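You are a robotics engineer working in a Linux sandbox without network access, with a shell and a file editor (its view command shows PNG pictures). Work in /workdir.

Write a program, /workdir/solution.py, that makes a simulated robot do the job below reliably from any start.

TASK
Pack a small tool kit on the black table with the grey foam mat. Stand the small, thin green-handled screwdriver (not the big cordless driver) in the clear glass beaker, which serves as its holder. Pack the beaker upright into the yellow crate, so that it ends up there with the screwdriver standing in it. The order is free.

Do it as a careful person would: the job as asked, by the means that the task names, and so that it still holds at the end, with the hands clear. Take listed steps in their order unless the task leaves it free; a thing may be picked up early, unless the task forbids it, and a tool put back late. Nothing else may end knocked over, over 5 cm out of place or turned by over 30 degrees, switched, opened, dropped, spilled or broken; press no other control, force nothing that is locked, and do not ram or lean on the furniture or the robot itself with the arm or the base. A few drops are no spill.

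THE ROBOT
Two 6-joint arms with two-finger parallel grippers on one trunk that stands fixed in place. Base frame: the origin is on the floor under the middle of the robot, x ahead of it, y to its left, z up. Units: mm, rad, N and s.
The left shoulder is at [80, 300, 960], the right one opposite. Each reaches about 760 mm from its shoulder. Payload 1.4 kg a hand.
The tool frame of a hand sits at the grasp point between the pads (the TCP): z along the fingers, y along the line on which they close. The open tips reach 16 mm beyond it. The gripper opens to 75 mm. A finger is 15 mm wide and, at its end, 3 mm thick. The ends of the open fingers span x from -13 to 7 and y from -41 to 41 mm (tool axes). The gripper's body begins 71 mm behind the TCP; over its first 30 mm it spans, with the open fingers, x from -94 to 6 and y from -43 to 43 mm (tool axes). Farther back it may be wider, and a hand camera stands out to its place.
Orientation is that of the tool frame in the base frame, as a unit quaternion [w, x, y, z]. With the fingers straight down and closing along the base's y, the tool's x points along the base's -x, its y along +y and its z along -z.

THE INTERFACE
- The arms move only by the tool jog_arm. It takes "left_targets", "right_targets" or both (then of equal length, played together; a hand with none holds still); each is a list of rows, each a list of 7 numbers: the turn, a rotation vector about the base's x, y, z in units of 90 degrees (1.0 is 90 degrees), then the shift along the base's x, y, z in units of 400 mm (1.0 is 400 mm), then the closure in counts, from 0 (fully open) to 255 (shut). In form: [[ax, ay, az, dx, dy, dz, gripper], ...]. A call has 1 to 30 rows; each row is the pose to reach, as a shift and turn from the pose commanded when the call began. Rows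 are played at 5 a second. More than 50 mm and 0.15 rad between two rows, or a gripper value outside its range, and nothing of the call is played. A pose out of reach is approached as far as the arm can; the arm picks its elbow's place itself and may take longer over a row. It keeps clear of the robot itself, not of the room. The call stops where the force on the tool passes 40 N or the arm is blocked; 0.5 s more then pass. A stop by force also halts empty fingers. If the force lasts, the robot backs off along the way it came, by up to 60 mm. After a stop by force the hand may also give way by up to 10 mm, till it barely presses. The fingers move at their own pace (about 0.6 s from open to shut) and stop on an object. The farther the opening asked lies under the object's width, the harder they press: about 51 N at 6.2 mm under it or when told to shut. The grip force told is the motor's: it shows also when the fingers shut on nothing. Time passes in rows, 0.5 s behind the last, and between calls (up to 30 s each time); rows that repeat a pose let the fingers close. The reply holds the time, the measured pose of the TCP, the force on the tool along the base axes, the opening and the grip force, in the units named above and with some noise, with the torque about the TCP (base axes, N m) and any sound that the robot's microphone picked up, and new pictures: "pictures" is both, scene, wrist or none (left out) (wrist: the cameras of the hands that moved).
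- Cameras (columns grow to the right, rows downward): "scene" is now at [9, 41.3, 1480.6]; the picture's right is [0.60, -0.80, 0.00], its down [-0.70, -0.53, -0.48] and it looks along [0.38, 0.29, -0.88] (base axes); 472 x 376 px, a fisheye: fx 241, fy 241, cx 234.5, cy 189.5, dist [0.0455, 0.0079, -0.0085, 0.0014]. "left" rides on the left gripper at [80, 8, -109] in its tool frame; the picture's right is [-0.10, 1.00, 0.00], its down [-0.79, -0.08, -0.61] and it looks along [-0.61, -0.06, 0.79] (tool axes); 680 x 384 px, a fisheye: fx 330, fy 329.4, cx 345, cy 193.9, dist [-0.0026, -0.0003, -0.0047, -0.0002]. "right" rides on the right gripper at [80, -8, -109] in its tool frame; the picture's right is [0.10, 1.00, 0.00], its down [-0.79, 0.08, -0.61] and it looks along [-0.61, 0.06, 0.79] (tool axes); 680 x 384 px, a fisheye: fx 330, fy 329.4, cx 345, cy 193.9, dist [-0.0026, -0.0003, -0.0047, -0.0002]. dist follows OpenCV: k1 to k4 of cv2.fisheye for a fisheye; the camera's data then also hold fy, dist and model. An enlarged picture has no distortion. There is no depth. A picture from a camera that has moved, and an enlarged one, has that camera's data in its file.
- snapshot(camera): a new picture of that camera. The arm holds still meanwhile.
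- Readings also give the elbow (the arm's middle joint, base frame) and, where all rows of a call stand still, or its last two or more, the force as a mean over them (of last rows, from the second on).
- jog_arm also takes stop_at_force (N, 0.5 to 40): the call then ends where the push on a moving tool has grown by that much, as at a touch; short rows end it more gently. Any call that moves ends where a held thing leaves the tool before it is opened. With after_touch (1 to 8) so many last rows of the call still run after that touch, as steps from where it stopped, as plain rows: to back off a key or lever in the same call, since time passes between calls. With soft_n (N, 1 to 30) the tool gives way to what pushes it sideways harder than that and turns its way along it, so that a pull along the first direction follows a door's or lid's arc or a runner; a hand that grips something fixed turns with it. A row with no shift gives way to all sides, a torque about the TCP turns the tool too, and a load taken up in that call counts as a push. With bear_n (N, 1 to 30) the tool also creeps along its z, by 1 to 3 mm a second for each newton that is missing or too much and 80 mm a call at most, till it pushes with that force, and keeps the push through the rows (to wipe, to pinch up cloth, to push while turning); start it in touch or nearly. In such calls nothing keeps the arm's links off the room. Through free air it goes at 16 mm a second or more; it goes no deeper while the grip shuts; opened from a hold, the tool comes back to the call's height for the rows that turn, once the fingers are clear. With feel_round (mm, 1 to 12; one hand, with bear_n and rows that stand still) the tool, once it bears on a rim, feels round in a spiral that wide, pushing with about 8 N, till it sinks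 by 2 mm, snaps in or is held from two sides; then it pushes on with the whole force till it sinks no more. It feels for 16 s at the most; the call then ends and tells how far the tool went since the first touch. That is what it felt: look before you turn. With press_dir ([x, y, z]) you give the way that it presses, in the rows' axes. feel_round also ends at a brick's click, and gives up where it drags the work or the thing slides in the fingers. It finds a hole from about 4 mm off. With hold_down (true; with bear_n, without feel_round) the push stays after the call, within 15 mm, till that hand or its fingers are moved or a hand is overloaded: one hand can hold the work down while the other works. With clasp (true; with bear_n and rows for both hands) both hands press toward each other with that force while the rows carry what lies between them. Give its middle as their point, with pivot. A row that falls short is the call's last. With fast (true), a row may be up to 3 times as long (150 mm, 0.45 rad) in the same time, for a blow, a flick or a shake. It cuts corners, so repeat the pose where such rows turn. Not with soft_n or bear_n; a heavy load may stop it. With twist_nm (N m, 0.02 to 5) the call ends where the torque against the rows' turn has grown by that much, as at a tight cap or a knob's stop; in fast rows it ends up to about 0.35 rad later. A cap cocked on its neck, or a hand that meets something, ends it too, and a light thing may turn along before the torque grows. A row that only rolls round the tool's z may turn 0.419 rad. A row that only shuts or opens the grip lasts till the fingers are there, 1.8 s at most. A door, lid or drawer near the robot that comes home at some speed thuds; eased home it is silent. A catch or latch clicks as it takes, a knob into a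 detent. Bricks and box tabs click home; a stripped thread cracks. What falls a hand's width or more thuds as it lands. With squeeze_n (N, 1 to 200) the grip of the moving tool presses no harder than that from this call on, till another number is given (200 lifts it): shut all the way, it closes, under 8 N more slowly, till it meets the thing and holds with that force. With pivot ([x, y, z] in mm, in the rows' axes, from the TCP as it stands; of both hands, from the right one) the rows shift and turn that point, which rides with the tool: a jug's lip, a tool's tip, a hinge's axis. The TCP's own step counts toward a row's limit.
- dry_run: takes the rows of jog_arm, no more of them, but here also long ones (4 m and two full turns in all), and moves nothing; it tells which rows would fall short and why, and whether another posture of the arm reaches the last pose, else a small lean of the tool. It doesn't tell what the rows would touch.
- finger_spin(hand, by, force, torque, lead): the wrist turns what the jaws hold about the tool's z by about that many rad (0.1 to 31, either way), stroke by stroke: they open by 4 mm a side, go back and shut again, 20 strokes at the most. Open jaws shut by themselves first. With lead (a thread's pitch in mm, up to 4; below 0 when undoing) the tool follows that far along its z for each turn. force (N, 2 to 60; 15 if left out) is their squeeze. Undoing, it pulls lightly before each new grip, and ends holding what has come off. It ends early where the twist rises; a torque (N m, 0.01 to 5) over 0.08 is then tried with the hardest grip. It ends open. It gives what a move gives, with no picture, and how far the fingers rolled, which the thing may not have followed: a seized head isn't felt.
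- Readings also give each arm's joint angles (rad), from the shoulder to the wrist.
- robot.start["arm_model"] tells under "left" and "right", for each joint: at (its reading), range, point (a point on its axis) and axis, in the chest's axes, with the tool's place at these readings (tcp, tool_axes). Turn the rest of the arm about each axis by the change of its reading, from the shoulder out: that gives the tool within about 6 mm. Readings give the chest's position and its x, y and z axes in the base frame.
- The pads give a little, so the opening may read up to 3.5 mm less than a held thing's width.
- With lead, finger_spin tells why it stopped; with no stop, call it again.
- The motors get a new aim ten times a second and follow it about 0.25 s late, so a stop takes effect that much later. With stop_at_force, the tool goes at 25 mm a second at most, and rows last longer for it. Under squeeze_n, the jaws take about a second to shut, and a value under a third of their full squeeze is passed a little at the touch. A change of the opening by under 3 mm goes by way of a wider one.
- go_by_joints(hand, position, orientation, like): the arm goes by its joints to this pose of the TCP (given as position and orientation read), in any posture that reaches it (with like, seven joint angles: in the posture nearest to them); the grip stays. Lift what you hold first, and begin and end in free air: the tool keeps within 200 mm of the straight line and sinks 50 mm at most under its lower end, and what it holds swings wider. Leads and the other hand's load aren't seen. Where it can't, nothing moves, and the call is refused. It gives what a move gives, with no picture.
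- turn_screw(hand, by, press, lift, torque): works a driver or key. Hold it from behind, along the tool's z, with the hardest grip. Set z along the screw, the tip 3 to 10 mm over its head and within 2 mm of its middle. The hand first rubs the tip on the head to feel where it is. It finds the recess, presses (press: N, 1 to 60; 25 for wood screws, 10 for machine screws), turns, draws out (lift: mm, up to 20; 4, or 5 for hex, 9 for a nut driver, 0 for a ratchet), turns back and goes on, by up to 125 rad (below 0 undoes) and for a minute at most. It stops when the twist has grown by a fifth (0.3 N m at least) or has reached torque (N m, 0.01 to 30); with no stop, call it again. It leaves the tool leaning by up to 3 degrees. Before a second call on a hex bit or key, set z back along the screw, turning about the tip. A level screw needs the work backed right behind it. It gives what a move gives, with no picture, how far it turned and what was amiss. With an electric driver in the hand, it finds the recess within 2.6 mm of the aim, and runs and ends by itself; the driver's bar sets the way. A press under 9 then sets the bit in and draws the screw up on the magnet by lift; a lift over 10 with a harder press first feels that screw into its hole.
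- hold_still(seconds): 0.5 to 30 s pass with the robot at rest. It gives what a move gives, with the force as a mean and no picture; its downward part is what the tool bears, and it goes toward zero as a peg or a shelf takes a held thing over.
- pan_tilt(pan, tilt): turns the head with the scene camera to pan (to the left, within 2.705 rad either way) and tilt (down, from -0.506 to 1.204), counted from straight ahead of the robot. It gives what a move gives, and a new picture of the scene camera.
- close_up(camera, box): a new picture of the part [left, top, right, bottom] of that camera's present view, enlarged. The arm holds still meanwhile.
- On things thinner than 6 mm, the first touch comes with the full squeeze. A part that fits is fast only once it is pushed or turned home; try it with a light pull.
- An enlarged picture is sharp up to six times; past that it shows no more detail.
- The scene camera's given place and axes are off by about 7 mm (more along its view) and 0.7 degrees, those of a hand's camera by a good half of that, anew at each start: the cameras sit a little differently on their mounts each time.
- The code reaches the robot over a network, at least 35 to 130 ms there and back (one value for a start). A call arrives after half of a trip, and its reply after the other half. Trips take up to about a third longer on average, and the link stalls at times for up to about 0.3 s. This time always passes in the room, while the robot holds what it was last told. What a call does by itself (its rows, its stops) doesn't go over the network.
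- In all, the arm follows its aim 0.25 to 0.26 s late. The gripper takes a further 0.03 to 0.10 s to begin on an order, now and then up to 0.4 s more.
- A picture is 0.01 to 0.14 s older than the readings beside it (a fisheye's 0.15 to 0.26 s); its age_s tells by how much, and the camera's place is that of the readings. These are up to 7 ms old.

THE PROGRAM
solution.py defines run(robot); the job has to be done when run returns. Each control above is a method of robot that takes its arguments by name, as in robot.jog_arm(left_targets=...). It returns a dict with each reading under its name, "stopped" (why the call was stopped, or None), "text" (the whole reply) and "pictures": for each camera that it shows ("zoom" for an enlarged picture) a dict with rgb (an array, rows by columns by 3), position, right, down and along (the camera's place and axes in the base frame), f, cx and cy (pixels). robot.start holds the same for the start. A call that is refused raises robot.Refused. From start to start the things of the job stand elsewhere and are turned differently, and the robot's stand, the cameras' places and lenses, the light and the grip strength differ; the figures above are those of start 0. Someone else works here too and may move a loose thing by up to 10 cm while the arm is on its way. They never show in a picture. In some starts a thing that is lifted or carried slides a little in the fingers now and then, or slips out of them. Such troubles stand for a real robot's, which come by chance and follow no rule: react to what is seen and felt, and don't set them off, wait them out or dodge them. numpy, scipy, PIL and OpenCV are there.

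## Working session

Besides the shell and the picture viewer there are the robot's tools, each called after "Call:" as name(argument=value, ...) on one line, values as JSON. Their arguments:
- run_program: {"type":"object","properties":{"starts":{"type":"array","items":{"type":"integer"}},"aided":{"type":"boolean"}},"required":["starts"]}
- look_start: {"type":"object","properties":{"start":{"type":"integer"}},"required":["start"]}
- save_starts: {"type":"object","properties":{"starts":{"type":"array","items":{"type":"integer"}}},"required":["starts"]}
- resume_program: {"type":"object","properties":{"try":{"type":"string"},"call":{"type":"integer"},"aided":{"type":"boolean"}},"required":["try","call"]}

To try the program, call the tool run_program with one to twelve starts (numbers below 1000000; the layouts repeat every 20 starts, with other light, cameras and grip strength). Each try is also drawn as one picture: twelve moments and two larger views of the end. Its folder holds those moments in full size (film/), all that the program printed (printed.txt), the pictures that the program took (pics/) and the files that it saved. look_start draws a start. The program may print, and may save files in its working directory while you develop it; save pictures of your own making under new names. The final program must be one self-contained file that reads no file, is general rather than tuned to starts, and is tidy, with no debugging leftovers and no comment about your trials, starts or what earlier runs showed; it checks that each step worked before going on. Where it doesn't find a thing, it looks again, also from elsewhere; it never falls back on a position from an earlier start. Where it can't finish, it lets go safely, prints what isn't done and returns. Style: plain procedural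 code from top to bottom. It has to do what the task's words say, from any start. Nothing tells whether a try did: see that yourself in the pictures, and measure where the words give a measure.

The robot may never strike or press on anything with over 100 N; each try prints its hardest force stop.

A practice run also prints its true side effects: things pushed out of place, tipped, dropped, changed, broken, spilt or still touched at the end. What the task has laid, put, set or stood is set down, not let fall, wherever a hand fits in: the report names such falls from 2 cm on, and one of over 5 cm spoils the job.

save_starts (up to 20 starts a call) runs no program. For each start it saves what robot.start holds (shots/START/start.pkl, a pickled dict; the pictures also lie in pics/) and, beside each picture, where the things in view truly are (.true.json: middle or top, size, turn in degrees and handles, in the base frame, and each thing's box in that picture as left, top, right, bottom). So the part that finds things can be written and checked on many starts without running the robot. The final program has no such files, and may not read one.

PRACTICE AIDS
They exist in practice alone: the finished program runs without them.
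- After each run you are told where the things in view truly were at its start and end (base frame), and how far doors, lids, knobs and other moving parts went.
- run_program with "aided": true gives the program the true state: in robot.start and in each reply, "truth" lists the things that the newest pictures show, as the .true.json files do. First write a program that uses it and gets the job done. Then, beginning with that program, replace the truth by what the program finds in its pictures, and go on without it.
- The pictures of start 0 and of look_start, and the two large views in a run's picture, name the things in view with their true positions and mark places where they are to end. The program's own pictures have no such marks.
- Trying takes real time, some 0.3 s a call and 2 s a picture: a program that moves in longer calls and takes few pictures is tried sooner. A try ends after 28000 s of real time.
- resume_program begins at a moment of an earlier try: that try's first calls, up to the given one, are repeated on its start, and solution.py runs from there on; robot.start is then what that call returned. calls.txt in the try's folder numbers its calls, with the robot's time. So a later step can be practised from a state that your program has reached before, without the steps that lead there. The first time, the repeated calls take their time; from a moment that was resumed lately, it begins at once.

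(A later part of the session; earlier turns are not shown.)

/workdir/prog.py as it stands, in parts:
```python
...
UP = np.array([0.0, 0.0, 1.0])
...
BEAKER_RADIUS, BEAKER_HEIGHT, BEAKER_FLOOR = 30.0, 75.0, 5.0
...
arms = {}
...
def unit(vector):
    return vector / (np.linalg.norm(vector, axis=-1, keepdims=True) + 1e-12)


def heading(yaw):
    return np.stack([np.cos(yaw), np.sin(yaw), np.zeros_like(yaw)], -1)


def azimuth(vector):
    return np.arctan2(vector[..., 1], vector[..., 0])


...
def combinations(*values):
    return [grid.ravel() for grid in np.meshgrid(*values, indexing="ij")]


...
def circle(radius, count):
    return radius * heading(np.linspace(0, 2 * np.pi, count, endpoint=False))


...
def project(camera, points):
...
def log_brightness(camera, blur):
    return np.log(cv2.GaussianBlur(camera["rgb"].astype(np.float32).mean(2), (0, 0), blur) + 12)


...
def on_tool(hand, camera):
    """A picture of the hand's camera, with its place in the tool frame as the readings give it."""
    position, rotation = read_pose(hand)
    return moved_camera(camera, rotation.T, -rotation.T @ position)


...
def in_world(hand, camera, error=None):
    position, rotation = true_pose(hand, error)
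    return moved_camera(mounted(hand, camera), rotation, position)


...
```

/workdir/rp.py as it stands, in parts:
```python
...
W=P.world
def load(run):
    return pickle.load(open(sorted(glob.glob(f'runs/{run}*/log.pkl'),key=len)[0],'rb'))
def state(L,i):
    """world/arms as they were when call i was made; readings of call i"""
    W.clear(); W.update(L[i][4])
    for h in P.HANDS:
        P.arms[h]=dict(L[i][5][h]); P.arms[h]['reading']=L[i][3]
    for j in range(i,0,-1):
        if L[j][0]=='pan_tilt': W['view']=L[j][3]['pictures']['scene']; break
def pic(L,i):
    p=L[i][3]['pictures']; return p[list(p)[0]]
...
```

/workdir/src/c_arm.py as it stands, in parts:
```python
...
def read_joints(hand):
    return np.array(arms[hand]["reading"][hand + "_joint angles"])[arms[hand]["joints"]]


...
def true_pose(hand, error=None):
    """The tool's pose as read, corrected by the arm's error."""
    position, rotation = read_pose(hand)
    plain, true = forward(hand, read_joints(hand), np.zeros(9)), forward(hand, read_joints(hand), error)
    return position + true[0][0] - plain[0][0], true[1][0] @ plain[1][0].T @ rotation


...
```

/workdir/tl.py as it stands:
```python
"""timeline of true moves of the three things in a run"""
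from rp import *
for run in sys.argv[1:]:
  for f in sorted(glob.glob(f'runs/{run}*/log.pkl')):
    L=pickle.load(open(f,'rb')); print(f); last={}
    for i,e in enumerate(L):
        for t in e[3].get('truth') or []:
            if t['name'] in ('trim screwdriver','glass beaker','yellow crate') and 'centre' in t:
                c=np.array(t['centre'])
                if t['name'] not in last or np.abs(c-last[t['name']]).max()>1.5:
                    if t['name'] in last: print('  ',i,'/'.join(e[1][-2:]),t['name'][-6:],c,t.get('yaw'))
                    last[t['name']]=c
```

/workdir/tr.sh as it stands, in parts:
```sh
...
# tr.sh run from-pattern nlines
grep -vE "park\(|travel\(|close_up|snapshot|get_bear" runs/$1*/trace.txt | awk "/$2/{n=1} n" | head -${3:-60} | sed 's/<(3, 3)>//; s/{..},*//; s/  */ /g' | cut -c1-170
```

Call:
run_program(starts=[0,3,5,6,8,10,11,13], aided=true)

```text
start 0: the program ran to its end; ended at 158 s after 99 calls; force stops 0; side effects: none; picture: runs/010_start0/film.png
truly, at the start (base frame, mm): trim screwdriver middle [661.0, 275.0, 894.0], turned 164.0 degrees; glass beaker middle [610.0, 10.0, 925.0], turned -113.0 degrees; yellow crate top [610.0, 160.0, 892.0], turned 180.0 degrees; square sensor board middle [570.0, 340.0, 890.0], turned 180.0 degrees; red tag middle [504.0, -120.0, 881.0], its own corners [[546.0, -95.0, 880.0], [461.0, -95.0, 880.0], [461.0, -145.0, 880.0], [546.0, -145.0, 880.0]], 100% lying open; video transmitter board middle [622.0, 331.0, 890.0], turned -100.0 degrees; yellow crate middle [610.0, 160.0, 923.0], turned 180.0 degrees; cordless driver middle [589.0, -118.0, 908.0], turned 4.0 degrees; medium heat sink middle [706.0, 325.0, 892.0], turned 165.0 degrees; driver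 chuck middle [650.0, -61.0, 908.0], turned to 0.0 degrees (shut 0.0, open 360.0); foam insert middle [634.0, 577.0, 910.0], turned -168.0 degrees; long camera bracket middle [738.0, 183.0, 901.0], turned -130.0 degrees; large motor middle [739.0, -158.0, 919.0], turned -150.0 degrees; long heat sink middle [696.0, 80.0, 892.0], turned -120.0 degrees; hardware bag middle [772.0, 278.0, 897.0], turned -177.0 degrees; open foam box middle [206.0, 628.0, 926.0], turned -179.0 degrees
truly, at the end (base frame, mm): trim screwdriver middle [513.0, 247.0, 886.0], turned 78.0 degrees; glass beaker middle [614.0, 157.0, 929.0], turned -89.0 degrees; yellow crate top [610.0, 160.0, 892.0], turned 180.0 degrees; open foam box middle [206.0, 628.0, 926.0], turned -179.0 degrees; open sleeve box middle [85.0, 607.0, 924.0], turned -148.0 degrees; red tag middle [504.0, -120.0, 881.0], its own corners [[546.0, -95.0, 880.0], [461.0, -95.0, 880.0], [461.0, -145.0, 880.0], [546.0, -145.0, 880.0]], 100% lying open; square sensor board middle [570.0, 340.0, 890.0], turned 180.0 degrees; video transmitter board middle [622.0, 331.0, 890.0], turned -100.0 degrees; cordless driver middle [589.0, -118.0, 908.0], turned 4.0 degrees; yellow crate middle [610.0, 160.0, 923.0], turned 180.0 degrees; driver trigger middle [595.0, -101.0, 908.0], slid to -0.0 (shut 0.0, open 6.0)
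truly, parts that move: driver chuck turns from 0 (shut) to 360 (open) degrees: 0 at the start, 0 to 0 on the way, 0 at the end; driver trigger slides from 0 (shut) to 6 (open) mm: -0 at the start, -0 to -0 on the way, -0 at the end
Trouble: the crate was moved.
Trouble: the crate was moved.
Trouble: the crate was moved.
Trouble: the crate was moved.
Not done: the screwdriver was not seen standing in the beaker.

start 3: the program ran to its end; ended at 161 s after 101 calls; force stops 0; side effects: none; picture: runs/010_start3/film.png
truly, at the start (base frame, mm): trim screwdriver middle [661.0, 225.0, 894.0], turned 164.0 degrees; glass beaker middle [582.0, -22.0, 925.0], turned 130.0 degrees; yellow crate top [610.0, 110.0, 892.0], turned 180.0 degrees; red tag middle [504.0, -170.0, 881.0], its own corners [[546.0, -145.0, 880.0], [461.0, -145.0, 880.0], [461.0, -195.0, 880.0], [546.0, -195.0, 880.0]], 100% lying open; square sensor board middle [570.0, 290.0, 890.0], turned 180.0 degrees; video transmitter board middle [622.0, 281.0, 890.0], turned -100.0 degrees; cordless driver middle [589.0, -168.0, 908.0], turned 4.0 degrees; yellow crate middle [610.0, 110.0, 923.0], turned 180.0 degrees; medium heat sink middle [706.0, 275.0, 892.0], turned 165.0 degrees; driver chuck middle [650.0, -111.0, 908.0], turned to 0.0 degrees (shut 0.0, open 360.0); foam insert middle [634.0, 527.0, 910.0], turned -168.0 degrees; open foam box middle [206.0, 578.0, 926.0], turned -179.0 degrees; large motor middle [739.0, -208.0, 919.0], turned -150.0 degrees; tied wire coil middle [775.0, 323.0, 894.0], turned -100.0 degrees; hardware bag middle [772.0, 228.0, 897.0], turned -177.0 degrees; long camera bracket middle [738.0, 133.0, 901.0], turned -130.0 degrees
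truly, at the end (base frame, mm): trim screwdriver middle [515.0, 189.0, 886.0], turned 72.0 degrees; glass beaker middle [609.0, 106.0, 929.0], turned 127.0 degrees; yellow crate top [610.0, 110.0, 892.0], turned 180.0 degrees; open foam box middle [206.0, 578.0, 926.0], turned -179.0 degrees; open sleeve box middle [85.0, 557.0, 924.0], turned -148.0 degrees; red tag middle [504.0, -170.0, 881.0], its own corners [[546.0, -145.0, 880.0], [461.0, -145.0, 880.0], [461.0, -195.0, 880.0], [546.0, -195.0, 880.0]], 100% lying open; square sensor board middle [570.0, 290.0, 890.0], turned 180.0 degrees; cordless driver middle [589.0, -168.0, 908.0], turned 4.0 degrees; driver trigger middle [595.0, -151.0, 908.0], slid to -0.0 (shut 0.0, open 6.0); video transmitter board middle [622.0, 281.0, 890.0], turned -100.0 degrees; yellow crate middle [610.0, 110.0, 923.0], turned 180.0 degrees
truly, parts that move: driver chuck turns from 0 (shut) to 360 (open) degrees: 0 at the start, 0 to 0 on the way, -0 at the end; driver trigger slides from 0 (shut) to 6 (open) mm: -0 at the start, -0 to -0 on the way, -0 at the end
Trouble: the crate was moved.
Trouble: the crate was moved.
Trouble: the crate was moved.
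Trouble: the crate was moved.
Not done: the screwdriver was not seen standing in the beaker.

start 5: the program ran to its end; ended at 223 s after 148 calls; force stops 0; side effects: none; picture: runs/010_start5/film.png
truly, at the start (base frame, mm): trim screwdriver middle [661.0, 225.0, 894.0], turned 164.0 degrees; glass beaker middle [631.0, -13.0, 925.0], turned -155.0 degrees; yellow crate top [610.0, 110.0, 892.0], turned 180.0 degrees; square sensor board middle [570.0, 290.0, 890.0], turned 180.0 degrees; red tag middle [504.0, -170.0, 881.0], its own corners [[546.0, -145.0, 880.0], [461.0, -145.0, 880.0], [461.0, -195.0, 880.0], [546.0, -195.0, 880.0]], 100% lying open; video transmitter board middle [622.0, 281.0, 890.0], turned -100.0 degrees; cordless driver middle [589.0, -168.0, 908.0], turned 4.0 degrees; yellow crate middle [610.0, 110.0, 923.0], turned 180.0 degrees; medium heat sink middle [706.0, 275.0, 892.0], turned 165.0 degrees; driver chuck middle [650.0, -111.0, 908.0], turned to 0.0 degrees (shut 0.0, open 360.0); foam insert middle [634.0, 527.0, 910.0], turned -168.0 degrees; open foam box middle [206.0, 578.0, 926.0], turned -179.0 degrees; large motor middle [739.0, -208.0, 919.0], turned -150.0 degrees; tied wire coil middle [775.0, 323.0, 894.0], turned -100.0 degrees; hardware bag middle [772.0, 228.0, 897.0], turned -177.0 degrees; long camera bracket middle [738.0, 133.0, 901.0], turned -130.0 degrees
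truly, at the end (base frame, mm): trim screwdriver middle [611.0, 109.0, 938.0], turned 147.0 degrees; glass beaker middle [611.0, 109.0, 930.0], turned -115.0 degrees; open foam box middle [206.0, 578.0, 926.0], turned -179.0 degrees; open sleeve box middle [85.0, 557.0, 924.0], turned -148.0 degrees; red tag middle [504.0, -170.0, 881.0], its own corners [[546.0, -145.0, 880.0], [461.0, -145.0, 880.0], [461.0, -195.0, 880.0], [546.0, -195.0, 880.0]], 100% lying open; square sensor board middle [570.0, 290.0, 890.0], turned -180.0 degrees; cordless driver middle [589.0, -168.0, 908.0], turned 4.0 degrees; video transmitter board middle [622.0, 281.0, 890.0], turned -100.0 degrees; yellow crate middle [610.0, 110.0, 923.0], turned -180.0 degrees
truly, parts that move: driver chuck turns from 0 (shut) to 360 (open) degrees: 0 at the start, 0 to 0 on the way, 0 at the end; driver trigger slides from 0 (shut) to 6 (open) mm: -0 at the start, -0 to -0 on the way, -0 at the end
Trouble: the beaker was moved.
Trouble: the crate was moved.
Trouble: the crate was moved.
Trouble: the crate was moved.
Done: the beaker is upright in the crate, and the screwdriver stands in it.

start 6: the program ran to its end; ended at 163 s after 99 calls; force stops 0; side effects: none; picture: runs/010_start6/film.png
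truly, at the start (base frame, mm): trim screwdriver middle [661.0, 225.0, 894.0], turned 164.0 degrees; glass beaker middle [609.0, -31.0, 925.0], turned 120.0 degrees; yellow crate top [610.0, 110.0, 892.0], turned 180.0 degrees; red tag middle [504.0, -170.0, 881.0], its own corners [[546.0, -145.0, 880.0], [461.0, -145.0, 880.0], [461.0, -195.0, 880.0], [546.0, -195.0, 880.0]], 100% lying open; square sensor board middle [570.0, 290.0, 890.0], turned 180.0 degrees; video transmitter board middle [622.0, 281.0, 890.0], turned -100.0 degrees; cordless driver middle [589.0, -168.0, 908.0], turned 4.0 degrees; yellow crate middle [610.0, 110.0, 923.0], turned 180.0 degrees; medium heat sink middle [706.0, 275.0, 892.0], turned 165.0 degrees; driver chuck middle [650.0, -111.0, 908.0], turned to 0.0 degrees (shut 0.0, open 360.0); foam insert middle [634.0, 527.0, 910.0], turned -168.0 degrees; open foam box middle [206.0, 578.0, 926.0], turned -179.0 degrees; large motor middle [739.0, -208.0, 919.0], turned -150.0 degrees; tied wire coil middle [775.0, 323.0, 894.0], turned -100.0 degrees; hardware bag middle [772.0, 228.0, 897.0], turned -177.0 degrees; long camera bracket middle [738.0, 133.0, 901.0], turned -130.0 degrees
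truly, at the end (base frame, mm): trim screwdriver middle [517.0, 197.0, 886.0], turned 73.0 degrees; glass beaker middle [613.0, 105.0, 930.0], turned 156.0 degrees; yellow crate top [610.0, 110.0, 892.0], turned 180.0 degrees; open foam box middle [206.0, 578.0, 926.0], turned -179.0 degrees; open sleeve box middle [85.0, 557.0, 924.0], turned -148.0 degrees; red tag middle [504.0, -170.0, 881.0], its own corners [[546.0, -145.0, 880.0], [461.0, -145.0, 880.0], [461.0, -195.0, 880.0], [546.0, -195.0, 880.0]], 100% lying open; square sensor board middle [570.0, 290.0, 890.0], turned 180.0 degrees; cordless driver middle [589.0, -168.0, 908.0], turned 4.0 degrees; driver trigger middle [595.0, -151.0, 908.0], slid to -0.0 (shut 0.0, open 6.0); video transmitter board middle [622.0, 281.0, 890.0], turned -100.0 degrees; yellow crate middle [610.0, 110.0, 923.0], turned 180.0 degrees
truly, parts that move: driver chuck turns from 0 (shut) to 360 (open) degrees: 0 at the start, 0 to 0 on the way, 0 at the end; driver trigger slides from 0 (shut) to 6 (open) mm: -0 at the start, -0 to -0 on the way, -0 at the end
Trouble: the crate was moved.
Trouble: the crate was moved.
Trouble: the crate was moved.
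Trouble: the crate was moved.
Not done: the screwdriver was not seen standing in the beaker.

start 8: the program ran to its end; ended at 140 s after 105 calls; force stops 0; side effects: yellow crate was pushed out of place; picture: runs/010_start8/film.png
truly, at the start (base frame, mm): trim screwdriver middle [661.0, 225.0, 894.0], turned 164.0 degrees; glass beaker middle [605.0, -20.0, 925.0], turned -168.0 degrees; yellow crate top [610.0, 110.0, 892.0], turned 180.0 degrees; red tag middle [504.0, -170.0, 881.0], its own corners [[546.0, -145.0, 880.0], [461.0, -145.0, 880.0], [461.0, -195.0, 880.0], [546.0, -195.0, 880.0]], 100% lying open; square sensor board middle [570.0, 290.0, 890.0], turned 180.0 degrees; video transmitter board middle [622.0, 281.0, 890.0], turned -100.0 degrees; cordless driver middle [589.0, -168.0, 908.0], turned 4.0 degrees; yellow crate middle [610.0, 110.0, 923.0], turned 180.0 degrees; medium heat sink middle [706.0, 275.0, 892.0], turned 165.0 degrees; driver chuck middle [650.0, -111.0, 908.0], turned to 0.0 degrees (shut 0.0, open 360.0); foam insert middle [634.0, 527.0, 910.0], turned -168.0 degrees; open foam box middle [206.0, 578.0, 926.0], turned -179.0 degrees; large motor middle [739.0, -208.0, 919.0], turned -150.0 degrees; tied wire coil middle [775.0, 323.0, 894.0], turned -100.0 degrees; hardware bag middle [772.0, 228.0, 897.0], turned -177.0 degrees; long camera bracket middle [738.0, 133.0, 901.0], turned -130.0 degrees
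truly, at the end (base frame, mm): trim screwdriver middle [670.0, 248.0, 894.0], turned 138.0 degrees; glass beaker middle [625.0, 169.0, 930.0], turned -137.0 degrees; open foam box middle [206.0, 578.0, 926.0], turned -179.0 degrees; open sleeve box middle [85.0, 557.0, 924.0], turned -148.0 degrees; red tag middle [504.0, -170.0, 881.0], its own corners [[546.0, -145.0, 880.0], [461.0, -145.0, 880.0], [461.0, -195.0, 880.0], [546.0, -195.0, 880.0]], 100% lying open; square sensor board middle [570.0, 290.0, 890.0], turned 180.0 degrees; cordless driver middle [589.0, -168.0, 908.0], turned 4.0 degrees; yellow crate middle [607.0, 176.0, 923.0], turned 179.0 degrees; video transmitter board middle [622.0, 283.0, 890.0], turned -99.0 degrees
truly, parts that move: driver chuck turns from 0 (shut) to 360 (open) degrees: 0 at the start, 0 to 0 on the way, 0 at the end; driver trigger slides from 0 (shut) to 6 (open) mm: -0 at the start, -0 to -0 on the way, -0 at the end
Trouble: the beaker was moved.
Trouble: the crate was moved.
Trouble: the screwdriver is out of reach.
Trouble: the screwdriver is out of reach.
Trouble: the screwdriver is out of reach.
Trouble: the screwdriver is out of reach.
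Not done: the screwdriver was not seen standing in the beaker.

start 10: the program ran to its end; ended at 88 s after 65 calls; force stops 0; side effects: none; picture: runs/010_start10/film.png
truly, at the start (base frame, mm): trim screwdriver middle [661.0, 225.0, 894.0], turned 164.0 degrees; glass beaker middle [597.0, -30.0, 925.0], turned 147.0 degrees; yellow crate top [612.0, 95.0, 892.0], turned 180.0 degrees; red tag middle [504.0, -170.0, 881.0], its own corners [[546.0, -145.0, 880.0], [461.0, -145.0, 880.0], [461.0, -195.0, 880.0], [546.0, -195.0, 880.0]], 100% lying open; square sensor board middle [570.0, 290.0, 890.0], turned 180.0 degrees; video transmitter board middle [622.0, 281.0, 890.0], turned -100.0 degrees; cordless driver middle [589.0, -168.0, 908.0], turned 4.0 degrees; yellow crate middle [612.0, 95.0, 923.0], turned 180.0 degrees; medium heat sink middle [706.0, 275.0, 892.0], turned 165.0 degrees; driver chuck middle [650.0, -111.0, 908.0], turned to 0.0 degrees (shut 0.0, open 360.0); foam insert middle [634.0, 527.0, 910.0], turned -168.0 degrees; open foam box middle [206.0, 578.0, 926.0], turned -179.0 degrees; large motor middle [739.0, -208.0, 919.0], turned -150.0 degrees; tied wire coil middle [775.0, 323.0, 894.0], turned -100.0 degrees; hardware bag middle [772.0, 228.0, 897.0], turned -177.0 degrees; long camera bracket middle [738.0, 133.0, 901.0], turned -130.0 degrees
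truly, at the end (base frame, mm): trim screwdriver middle [661.0, 225.0, 894.0], turned 164.0 degrees; glass beaker middle [597.0, -30.0, 925.0], turned 147.0 degrees; open foam box middle [206.0, 578.0, 926.0], turned -179.0 degrees; open sleeve box middle [85.0, 557.0, 924.0], turned -148.0 degrees; red tag middle [504.0, -170.0, 881.0], its own corners [[546.0, -145.0, 880.0], [461.0, -145.0, 880.0], [461.0, -195.0, 880.0], [546.0, -195.0, 880.0]], 100% lying open; square sensor board middle [570.0, 290.0, 890.0], turned 180.0 degrees; cordless driver middle [589.0, -168.0, 908.0], turned 4.0 degrees; driver trigger middle [595.0, -151.0, 908.0], slid to -0.0 (shut 0.0, open 6.0); video transmitter board middle [622.0, 281.0, 890.0], turned -100.0 degrees
truly, parts that move: driver chuck turns from 0 (shut) to 360 (open) degrees: 0 at the start, 0 to 0 on the way, 0 at the end; driver trigger slides from 0 (shut) to 6 (open) mm: -0 at the start, -0 to -0 on the way, -0 at the end
Trouble: the beaker was moved.
Trouble: the beaker was moved.
Trouble: the beaker was moved.
Trouble: the beaker was moved.
Not done: the beaker was not seen upright in the crate, and the screwdriver was not seen standing in the beaker.

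start 11: the program ran to its end; ended at 104 s after 82 calls; force stops 0; side effects: cordless driver was pushed out of place; table part was pushed out of place; table motor was pushed out of place; table motor was pushed out of place; yellow crate was pushed out of place; picture: runs/010_start11/film.png
truly, at the start (base frame, mm): trim screwdriver middle [661.0, 225.0, 894.0], turned 164.0 degrees; glass beaker middle [619.0, -20.0, 925.0], turned -32.0 degrees; yellow crate top [610.0, 110.0, 892.0], turned 180.0 degrees; red tag middle [504.0, -170.0, 881.0], its own corners [[546.0, -145.0, 880.0], [461.0, -145.0, 880.0], [461.0, -195.0, 880.0], [546.0, -195.0, 880.0]], 100% lying open; square sensor board middle [570.0, 290.0, 890.0], turned 180.0 degrees; video transmitter board middle [622.0, 281.0, 890.0], turned -100.0 degrees; cordless driver middle [589.0, -168.0, 908.0], turned 4.0 degrees; yellow crate middle [610.0, 110.0, 923.0], turned 180.0 degrees; medium heat sink middle [706.0, 275.0, 892.0], turned 165.0 degrees; driver chuck middle [650.0, -111.0, 908.0], turned to 0.0 degrees (shut 0.0, open 360.0); foam insert middle [634.0, 527.0, 910.0], turned -168.0 degrees; open foam box middle [206.0, 578.0, 926.0], turned -179.0 degrees; large motor middle [739.0, -208.0, 919.0], turned -150.0 degrees; tied wire coil middle [775.0, 323.0, 894.0], turned -100.0 degrees; hardware bag middle [772.0, 228.0, 897.0], turned -177.0 degrees; long camera bracket middle [738.0, 133.0, 901.0], turned -130.0 degrees
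truly, at the end (base frame, mm): trim screwdriver middle [661.0, 225.0, 894.0], turned 164.0 degrees; glass beaker middle [693.0, -46.0, 926.0], turned -17.0 degrees; open foam box middle [206.0, 578.0, 926.0], turned -179.0 degrees; red tag middle [504.0, -170.0, 881.0], its own corners [[546.0, -145.0, 880.0], [461.0, -145.0, 880.0], [461.0, -195.0, 880.0], [546.0, -195.0, 880.0]], 100% lying open; cordless driver middle [535.0, -364.0, 897.0], turned -42.0 degrees; square sensor board middle [570.0, 290.0, 890.0], turned -180.0 degrees; driver chuck middle [619.0, -370.0, 900.0], turned to 2.5 degrees (shut 0.0, open 360.0); video transmitter board middle [622.0, 281.0, 890.0], turned -100.0 degrees
truly, parts that move: driver chuck turns from 0 (shut) to 360 (open) degrees: 0 at the start, 0 to 2.5 on the way, 2.5 at the end; driver trigger slides from 0 (shut) to 6 (open) mm: -0 at the start, -0 to -0 on the way, -0 at the end
Trouble: the beaker was moved.
Trouble: the crate was moved.
Trouble: the crate is out of reach with this grasp.
Trouble: the beaker is out of reach.
Trouble: the beaker is out of reach.
Trouble: the beaker is out of reach.
Trouble: the beaker is out of reach.
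Not done: the beaker was not seen upright in the crate, and the screwdriver was not seen standing in the beaker.

start 13: the program ran to its end; ended at 150 s after 93 calls; force stops 0; side effects: none; picture: runs/010_start13/film.png
truly, at the start (base frame, mm): trim screwdriver middle [661.0, 275.0, 894.0], turned 164.0 degrees; glass beaker middle [632.0, 7.0, 925.0], turned 86.0 degrees; yellow crate top [591.0, 147.0, 892.0], turned -180.0 degrees; square sensor board middle [570.0, 340.0, 890.0], turned 180.0 degrees; red tag middle [504.0, -120.0, 881.0], its own corners [[546.0, -95.0, 880.0], [461.0, -95.0, 880.0], [461.0, -145.0, 880.0], [546.0, -145.0, 880.0]], 100% lying open; video transmitter board middle [622.0, 331.0, 890.0], turned -100.0 degrees; yellow crate middle [591.0, 147.0, 923.0], turned -180.0 degrees; cordless driver middle [589.0, -118.0, 908.0], turned 4.0 degrees; medium heat sink middle [706.0, 325.0, 892.0], turned 165.0 degrees; driver chuck middle [650.0, -61.0, 908.0], turned to 0.0 degrees (shut 0.0, open 360.0); long camera bracket middle [738.0, 183.0, 901.0], turned -130.0 degrees; foam insert middle [634.0, 577.0, 910.0], turned -168.0 degrees; large motor middle [739.0, -158.0, 919.0], turned -150.0 degrees; long heat sink middle [696.0, 80.0, 892.0], turned -120.0 degrees; hardware bag middle [772.0, 278.0, 897.0], turned -177.0 degrees; open foam box middle [206.0, 628.0, 926.0], turned -179.0 degrees
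truly, at the end (base frame, mm): trim screwdriver middle [609.0, 139.0, 944.0], turned 173.0 degrees; glass beaker middle [596.0, 142.0, 930.0], turned 86.0 degrees; open foam box middle [206.0, 628.0, 926.0], turned -179.0 degrees; open sleeve box middle [85.0, 607.0, 924.0], turned -148.0 degrees; red tag middle [504.0, -120.0, 881.0], its own corners [[546.0, -95.0, 880.0], [461.0, -95.0, 880.0], [461.0, -145.0, 880.0], [546.0, -145.0, 880.0]], 100% lying open; square sensor board middle [570.0, 340.0, 890.0], turned 180.0 degrees; yellow crate middle [591.0, 149.0, 923.0], turned -179.0 degrees; video transmitter board middle [622.0, 331.0, 890.0], turned -100.0 degrees; cordless driver middle [589.0, -118.0, 908.0], turned 4.0 degrees
truly, parts that move: driver chuck turns from 0 (shut) to 360 (open) degrees: 0 at the start, 0 to 0 on the way, -0 at the end; driver trigger slides from 0 (shut) to 6 (open) mm: -0 at the start, -0 to -0 on the way, -0 at the end
Done: the beaker is upright in the crate, and the screwdriver stands in it.
```

```bash
cd /workdir && python3 tl.py 010_start8 010_start11 010_start13 | grep -vE "touch_down|_driver.* driver" | cut -c1-90; echo; grep -E "#.* jog|plan_beaker|beaker_near|!!|agreement|crate\(\)|sight" runs/010_start11/trace.txt | sed -n '7,44p' | sed 's/<(3, 3)>//; s/{..},*//; s/  */ /g; s/ err .* tcp//' | cut -c1-150
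```

```text
runs/010_start8/log.pkl
   27 take_beaker/travel beaker [604. -56. 926.] -168.0
   56 set_beaker/travel driver [670. 248. 894.] 138.0
   56 set_beaker/travel beaker [ 607.   91. 1000.] -132.0
   56 set_beaker/travel  crate [607. 176. 923.] 179.0
   57 set_beaker/settle beaker [ 605.  116. 1004.] -130.0
   58 set_beaker/settle beaker [ 610.  111. 1004.] -131.0
   59 set_beaker/settle beaker [ 610.  108. 1003.] -131.0
   61 park/travel beaker [640. 343. 999.] -108.0
   63 set_beaker/travel beaker [ 604.  177. 1003.] -133.0
   64 set_beaker/settle beaker [ 600.  176. 1017.] -134.0
   65 set_beaker/settle beaker [ 601.  175. 1008.] -134.0
   67 work/set_beaker beaker [602. 174. 934.] -134.0
   71 set_beaker/let_go beaker [625. 169. 930.] -137.0
runs/010_start11/log.pkl
   19 take_beaker/travel beaker [692. -47. 926.] -20.0
   42 set_beaker/travel beaker [ 602.  109. 1043.] -6.0
   43 set_beaker/settle beaker [590.  91. 933.] -8.0
   45 set_beaker/settle beaker [574.  78. 973.] -7.0
   45 set_beaker/settle  crate [596. 105. 923.] 176.0
   46 set_beaker/settle beaker [581.  86. 934.] -8.0
   47 set_beaker/settle beaker [585.  89. 934.] -8.0
   49 park/travel beaker [ 674. -333.  950.] -44.0
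   49 park/travel  crate [ 676. -292.  920.] 146.0
   55 put_back/travel beaker [686. -67. 951.] -20.0
   56 put_back/settle beaker [690. -49. 952.] -17.0
   60 put_back/let_go beaker [693. -46. 926.] -17.0
runs/010_start13/log.pkl
   30 set_beaker/travel beaker [581. 144. 994.] 86.0
   30 set_beaker/travel  crate [591. 150. 923.] -179.0
   31 set_beaker/settle beaker [ 581.  146. 1017.] 85.0
   33 work/set_beaker beaker [586. 145. 940.] 85.0

 9.5 take_beaker() !! the beaker was moved
 9.5 plan_beaker() => (right,0.46,1.12)
 12.2 #10 jog r n=3 d=[0.,0.,0.] -> [216.1,-300.6,1000.7] F=[1.8, -0.6, 1.7] w=75.0 g=0.0 
 16.6 #11 jog r n=19 d=[236.4,293.6,24.] -> [448.5,-9.9,1024.2] F=[-4.0, -4.3, -2.3] w=75.0 g=0.1 
 17.6 #12 jog r n=2 d=[0.,0.,0.] -> [448.5,-9.8,1024.2] F=[-3.3, -2.0, -1.1] w=75.0 g=0.0 
 17.6 sight_crate(right,) => True [-5. -7.7 -3.5]
 19.2 #14 jog r n=4 d=[9.2,10.7,17.9] -> [454.4,-5.4,1043.3] F=[-5.8, -4.3, -3.5] w=75.0 g=0.1 
 20.2 #15 jog r n=2 d=[0.,0.,0.] -> [454.4,-5.4,1043.3] F=[-6.2, -4.3, -3.7] w=75.0 g=0.1 
 20.2 sight_crate(right,) => True [-4.8 -7.4 -2.8]
 20.2 crate_agreement() => (222,0.00)
 20.2 plan_beaker() => (right,0.46,1.12)
 22.1 #18 jog r n=3 d=[0.,0.,0.] -> [454.8,-4.9,1043.1] F=[-5.3, -4.0, -4.2] w=75.0 g=0.0 
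 25.1 #19 jog r n=12 d=[160.6,-18.1,-34.6] -> [614.3,-18.1,1012.1] F=[-2.1, 0.1, 0.5] w=75.0 g=0.1 
 26.3 #20 jog r n=3 d=[1.61,-3.73,-6.43] -> [616.,-22.5,1004.5] F=[1.0, 0.5, 1.8] w=75.0 g=0.1 
 26.3 sight_crate(right,) => True [-5.9 -3. -5.1]
 27.8 #22 jog r n=3 d=[1.4,-2.5,-11.4] -> [616.5,-22.,992.3] F=[0.2, -0.3, 1.7] w=75.0 g=0.2 
 27.8 crate_agreement() => (355,0.00)
 27.8 check_beaker() !! the beaker was moved
 27.8 beaker_near(,[614.1,-22.8,889.7],7) => ([621.1,-24.3,889.7],-0.03)
 27.8 work() !! the crate was moved
 33.7 #25 jog r n=26 d=[-407.7,-281.6,2.6] -> [211.2,-305.1,991.3] F=[2.0, 0.6, 2.0] w=75.0 g=0.0 
 33.7 refind_crate() => True [604.6 107. 889.7] 0.3
 33.7 beaker_near(,[604.6,107.,893.7],42) => ([631.6,135.,893.7],0.06)
 33.7 beaker_near(,[688.6,-49.,889.7],14) => ([688.1,-49.,889.7],0.71)
 33.7 plan_beaker() => (right,0.21,1.12)
 36.2 #31 jog r n=3 d=[0.,0.,0.] -> [211.1,-305.1,991.2] F=[1.1, 0.9, 1.7] w=75.0 g=0.2 
 42.6 #32 jog r n=29 d=[476.8,254.5,19.] -> [686.7,-51.8,1015.1] F=[-0.1, -0.3, 0.8] w=75.0 g=0.1 
 43.8 #33 jog r n=3 d=[3.4,3.2,-9.5] -> [689.4,-49.4,1006.8] F=[-0.2, -0.8, 1.1] w=75.0 g=0.1 
 43.8 sight_crate(right,) => True [-4.7 -4.3 -5.5]
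 45.2 #35 jog r n=3 d=[-0.6,2.8,-12.3] -> [690.2,-48.4,988.2] F=[2.6, 1.4, 1.9] w=75.0 g=0.1 
 45.2 crate_agreement() => (355,0.00)
 45.2 beaker_near(,[688.1,-49.,889.7],7) => ([687.6,-49.,889.7],0.56)
 48.1 #38 jog r n=11 d=[-0.4,-0.1,-42.5] -> [690.6,-47.,938.4] F=[3.0, 1.2, 0.1] w=75.0 g=0.0 
 49.3 #39 jog r n=3 d=[-1.1,-1.6,7.3] -> [688.5,-49.1,934.6] F=[8.1, 3.5, -0.1] w=75.0 g=0.1 
 50.5 #40 jog r n=3 d=[1.,0.4,11.1] -> [689.,-49.,941.1] F=[2.1, 0.7, -2.5] w=75.0 g=0.0 
 52.7 #41 jog r n=3 d=[0.,0.,0.] -> [690.8,-47.9,947.] F=[4.8, 1.8, 0.4] w=57.5 g=23.3 
 52.7 set_beaker(,right) !! the crate was moved
 56.3 #42 jog r n=15 d=[-89.6,152.1,110.1] -> [600.3,104.7,1065.4] F=[-6.3, -6.3, -3.7] w=57.1 g=21.7 
```

```bash
cd /workdir && python3 - <<'E'
from rp import *
np.set_printoptions(precision=2)
for run,I in (('010_start11',(41,42,43,44,45)),('010_start8',(55,56,57)),('010_start13',(28,29,30,31))):
    L=load(run); print(run)
    for i in I:
        e=L[i]
        if e[0]!='jog_arm': continue
        state(L,i); h='left' if 'left_targets' in e[2] else 'right'; rows=np.array(e[2][h+'_targets'])
        p,R=P.true_pose(h)
        print(i,e[1][-1],'dz',(rows[:,5]*400).round().astype(int).tolist(),'rot',(rows[-1,:3]*90).round(),'->',p.round(),'lean',np.degrees(np.arctan2(-R[2,0],-R[2,2])).round(),P.read_joints(h),e[3][h+'_contact_force'],[l[:150] for l in e[3]['text'].split('\n') if 'reach' in l or 'short' in l or 'allow' in l or 'sound' in l])
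E
grep -E "plan_beaker" runs/010_start{8,13,5,10}/trace.txt | sed 's/  */ /g' | cut -c1-90
```

```text
010_start11
41 take_beaker dz [0, 0, 0] rot [0. 0. 0.] -> [691. -48. 947.] lean 64.0 [0.42 0.95 0.94 0.11 1.75 0.11] [4.8, 1.8, 0.4] ["right joints allow a turn about the tool's z of: [1.92, -2.094]"]
42 travel dz [22, 44, 66, 89, 111, 111, 111, 111, 111, 111, 110, 110, 110, 110, 110] rot [ 5. -7. 10.] -> [ 600.  105. 1065.] lean 73.0 [0.7  0.84 0.81 0.21 1.84 0.15] [-6.3, -6.3, -3.7] ["right joints allow a turn about the tool's z of: [1.92, -2.094]"]
43 settle dz [-7, -15, -29, -43, -56, -70, -84, -97, -111, -124, -138, -151, -151, -151] rot [-17.  20.  -0.] -> [593.  93. 952.] lean 54.0 [0.7  1.13 0.46 0.62 1.86 0.16] [3.3, 3.9, 5.0] ["right joints allow a turn about the tool's z of: [1.92, -2.269]"]
44 settle dz [3, -10, -24, -37, -50, -36, -36, -36] rot [-4.  5.  1.] -> [594.  94. 952.] lean 54.0 [0.7  1.2  0.31 0.7  1.85 0.15] [1.8, 1.0, 6.3] ["right joints allow a turn about the tool's z of: [1.92, 0.0]"]
45 settle dz [14, 28, 42, 56, 70, 84, 98, 112, 126, 126, 126] rot [  9. -10.   0.] -> [576.  80. 994.] lean 54.0 [0.69 0.96 0.6  0.63 1.83 0.15] [9.1, 6.9, 1.2] ["right joints allow a turn about the tool's z of: [1.92, -2.269]"]
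010_start8
55 take_beaker dz [0, 0, 0] rot [0. 0. 0.] -> [608. -71. 936.] lean 58.0 [0.57 0.92 0.95 0.29 1.56 0.01] [-4.9, 4.4, -0.3] ["left joints allow a turn about the tool's z of: [2.094, -2.094]"]
56 travel dz [23, 45, 68, 91, 104, 104, 104, 104, 104, 104, 104, 104, 104, 104] rot [-6. -8. 34.] -> [ 608.   86. 1032.] lean 66.0 [0.42 0.48 1.41 0.13 1.89 0.26] [6.3, -3.6, 1.3] ["left joints allow a turn about the tool's z of: [2.269, -1.745]"]
57 settle dz [1, 2, 3, 3, 3, 3] rot [6. 8. 2.] -> [ 612.  106. 1036.] lean 58.0 [0.41 0.59 1.1  0.5  1.94 0.24] [-4.7, 2.1, -3.1] ["left joints allow a turn about the tool's z of: [2.269, -1.745]"]
010_start13
28 settle dz [-10, -10, -10] rot [1. 1. 0.] -> [623.   8. 934.] lean 59.0 [0.56 0.91 0.93 0.34 2.01 0.3 ] [3.6, -2.5, 2.5] ["left joints allow a turn about the tool's z of: [2.269, -1.745]"]
29 take_beaker dz [0, 0, 0] rot [0. 0. 0.] -> [623.   8. 932.] lean 58.0 [0.56 0.91 0.92 0.34 2.01 0.3 ] [-6.0, 4.7, 0.3] ["left joints allow a turn about the tool's z of: [2.269, -1.745]"]
30 travel dz [23, 46, 69, 92, 104, 104, 104, 104, 104, 104, 104, 104, 104] rot [ -4. -10.   1.] -> [ 574.  151. 1018.] lean 66.0 [0.36 0.31 1.66 0.01 1.86 0.18] [4.1, -2.1, 0.2] ["left joints allow a turn about the tool's z of: [2.269, -1.92]"]
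31 settle dz [5, 9, 14, 14, 14] rot [ 2.  8. -0.] -> [ 579.  150. 1038.] lean 60.0 [0.35 0.39 1.38 0.34 1.84 0.17] [-4.9, 2.3, -1.4] ["left joints allow a turn about the tool's z of: [2.269, -1.92]"]
runs/010_start8/trace.txt: 9.6 plan_beaker() => (right,0.54,1.08)
runs/010_start8/trace.txt: 20.2 plan_beaker() => (left,-0.90,0.98)
runs/010_start8/trace.txt: 29.3 plan_beaker() => (left,-0.90,0.98)
runs/010_start8/trace.txt: 51.7 plan_beaker() => (left,-0.59,1.01)
runs/010_start13/trace.txt: 9.6 plan_beaker() => (left,-0.04,0.94)
runs/010_start13/trace.txt: 19.9 plan_beaker() => (left,-0.04,1.01)
runs/010_start5/trace.txt: 9.7 plan_beaker() => (right,0.72,1.12)
runs/010_start5/trace.txt: 20.7 plan_beaker() => (left,-0.51,0.98)
runs/010_start5/trace.txt: 30.2 plan_beaker() => (left,-1.21,1.15)
runs/010_start5/trace.txt: 50.7 plan_beaker() => (left,-0.75,0.91)
runs/010_start10/trace.txt: 9.6 plan_beaker() => (left,0.24,1.15)
runs/010_start10/trace.txt: 19.4 plan_beaker() => (left,0.24,1.15)
runs/010_start10/trace.txt: 34.3 plan_beaker() => (left,0.24,1.15)
runs/010_start10/trace.txt: 54.4 plan_beaker() => (left,0.24,1.15)
runs/010_start10/trace.txt: 72.2 plan_beaker() => (left,0.24,1.15)
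```

```bash
cd /workdir && rm -f pics/m.png; python3 - <<'E'
from rp import *
ims=[]
def add(L,i):
    im=pic(L,i)['rgb'][...,::-1]; ims.append(cv2.resize(im,(int(300*im.shape[1]/im.shape[0]),300),interpolation=cv2.INTER_AREA))
L=load('010_start0'); I=[i for i,e in enumerate(L) if e[1][-2:]==['take_driver','crate_agreement']]; add(L,I[1])
L=load('010_start10'); add(L,[i for i,e in enumerate(L) if 'check_beaker' in e[1]][0]); add(L,[i for i,e in enumerate(L) if e[0]=='snapshot' and e[1][-1]=='take_beaker'][0])
L=load('010_start13'); add(L,32)
cv2.imwrite('pics/m.png',np.hstack(ims))
for run in ('010_start8','010_start13'):
    L=load(run); print([(i,t['centre'][2],t.get('tilt')) for i,e in enumerate(L) if 'set_beaker' in e[1] for t in e[3].get('truth') or [] if t['name']=='glass beaker'][:14])
E
grep -h agreement runs/010_start0/trace.txt | sed 's/.*=> //' | tr '\n' ' '
```

```text
[(56, 1000.0, 17), (57, 1004.0, 8), (58, 1004.0, 8), (59, 1003.0, 8), (60, 1002.0, 8), (63, 1003.0, 19), (64, 1017.0, 13), (65, 1008.0, 12), (66, 1008.0, 12), (67, 934.0, 12), (68, 934.0, 15), (69, 934.0, 14), (70, 934.0, 13), (71, 930.0, 0)]
[(30, 994.0, 3), (31, 1017.0, 4), (32, 1017.0, 4), (33, 940.0, 5), (34, 931.0, 3), (35, 931.0, 3), (36, 930.0, 2), (37, 930.0, 0), (38, 930.0, 0)]
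(286,0.00) (126,0.00) (293,0.04) (339,0.06) (0,1.00) (0,1.00) (0,1.00) (0,1.00) 
```

View /workdir/pics/m.png

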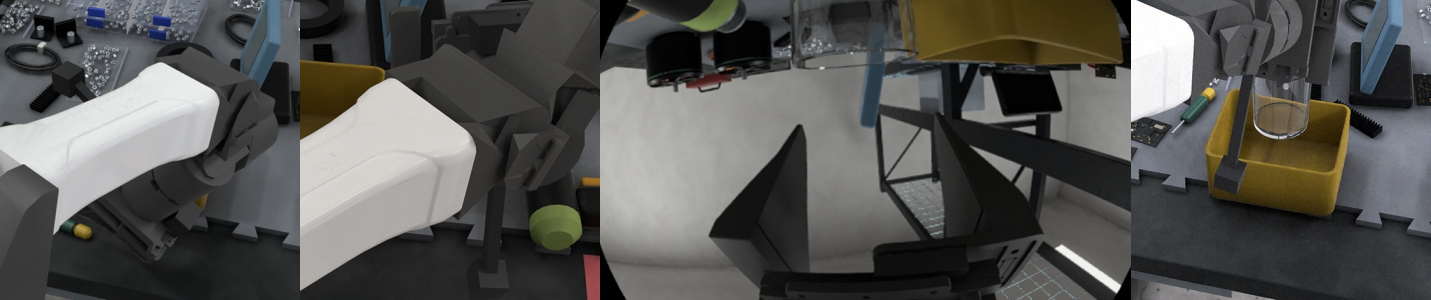

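```bash
cd /workdir && cat > o7.py <<'E'
from rp import *
from prog import *
def beaker_by_hand(camera, foot, gap=3.5, blur=1.0, parts=False):
    shifts = np.stack(combinations(np.arange(-8, 8.1, 1), np.arange(-8, 8.1, 1), np.arange(-4, 4.1, 1)), -1)
    sight = (foot - camera["position"]) * [1, 1, 0]
    graze = azimuth(-sight) + np.array([1, -1]) * np.arccos((BEAKER_RADIUS - 1) / max(np.linalg.norm(sight), 40))
    rim = circle(BEAKER_RADIUS - 1, 36)
    walls = ((BEAKER_RADIUS - 1) * heading(graze)[:, None] + np.linspace(12, 70, 12)[:, None] * UP).reshape(-1, 3)
    points = foot + np.vstack([rim + BEAKER_HEIGHT * UP, walls])
    ways = np.vstack([np.cross(UP, unit(rim)), np.tile(UP, (len(walls), 1))])
    normals = unit(project(camera, points + 0.1 * ways) - project(camera, points))[:, ::-1] * [1, -1]
    pixels = project(camera, points + shifts[:, None])
    image = log_brightness(camera, blur)
    left, line, right = (cv2.remap(image, (pixels + side * normals).astype(np.float32), None, cv2.INTER_LINEAR, borderValue=np.nan) for side in (-gap, 0, gap))
    ridge = np.maximum(np.minimum(left, right) - line, line - np.maximum(left, right))
    seen = np.isfinite(ridge)
    scores = np.nansum(np.clip(ridge / 0.05, -0.3, 1), 1) / np.maximum(seen.sum(1), 30)
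    return shifts[scores.argmax()], scores.max()
if __name__=='__main__':
  for f in sorted(glob.glob('runs/0[01][09]_*')):
    L=load(f[5:]); s=f[5:]
    for i,e in list(enumerate(L)):
        if e[0]=='snapshot' and e[1][-1] in('take_beaker','pack_beaker') and not (f[5:8]=='009' and sum(x[0]=='snapshot' and x[1][-1]=='pack_beaker' for x in L[:i])):
            state(L,i); h=e[2]['camera']; P.arms[h].update({k:L[i+1][5][h][k] for k in('error','mount')}); cam=in_world(h,on_tool(h,pic(L,i)))
            a=beaker_by_hand(cam,W['beaker']); side=P.true_pose(h)[1][:,1]*[1,1,0]
            s+=f" | {a[0].astype(int)} {a[1]:.2f} g5 {beaker_by_hand(cam,W['beaker'],5,1.5)[1]:.2f} off {max(beaker_by_hand(cam,W['beaker']+k*side)[1] for k in (-22,22)):.2f}"
    print(s[:150])
E
python3 o7.py
```

```text
Traceback (most recent call last):
  File "/workdir/o7.py", line 24, in <module>
    state(L,i); h=e[2]['camera']; P.arms[h].update({k:L[i+1][5][h][k] for k in('error','mount')}); cam=in_world(h,on_tool(h,pic(L,i)))
                                                                                                                  ~~~~~~~^^^^^^^^^^^^
  File "/workdir/prog.py", line 689, in on_tool
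    position, rotation = read_pose(hand)
                         ~~~~~~~~~^^^^^^
  File "/workdir/prog.py", line 573, in read_pose
    w, x, y, z = reading[hand + "_orientation"]
                 ~~~~~~~^^^^^^^^^^^^^^^^^^^^^^^
KeyError: 'left_orientation'
```

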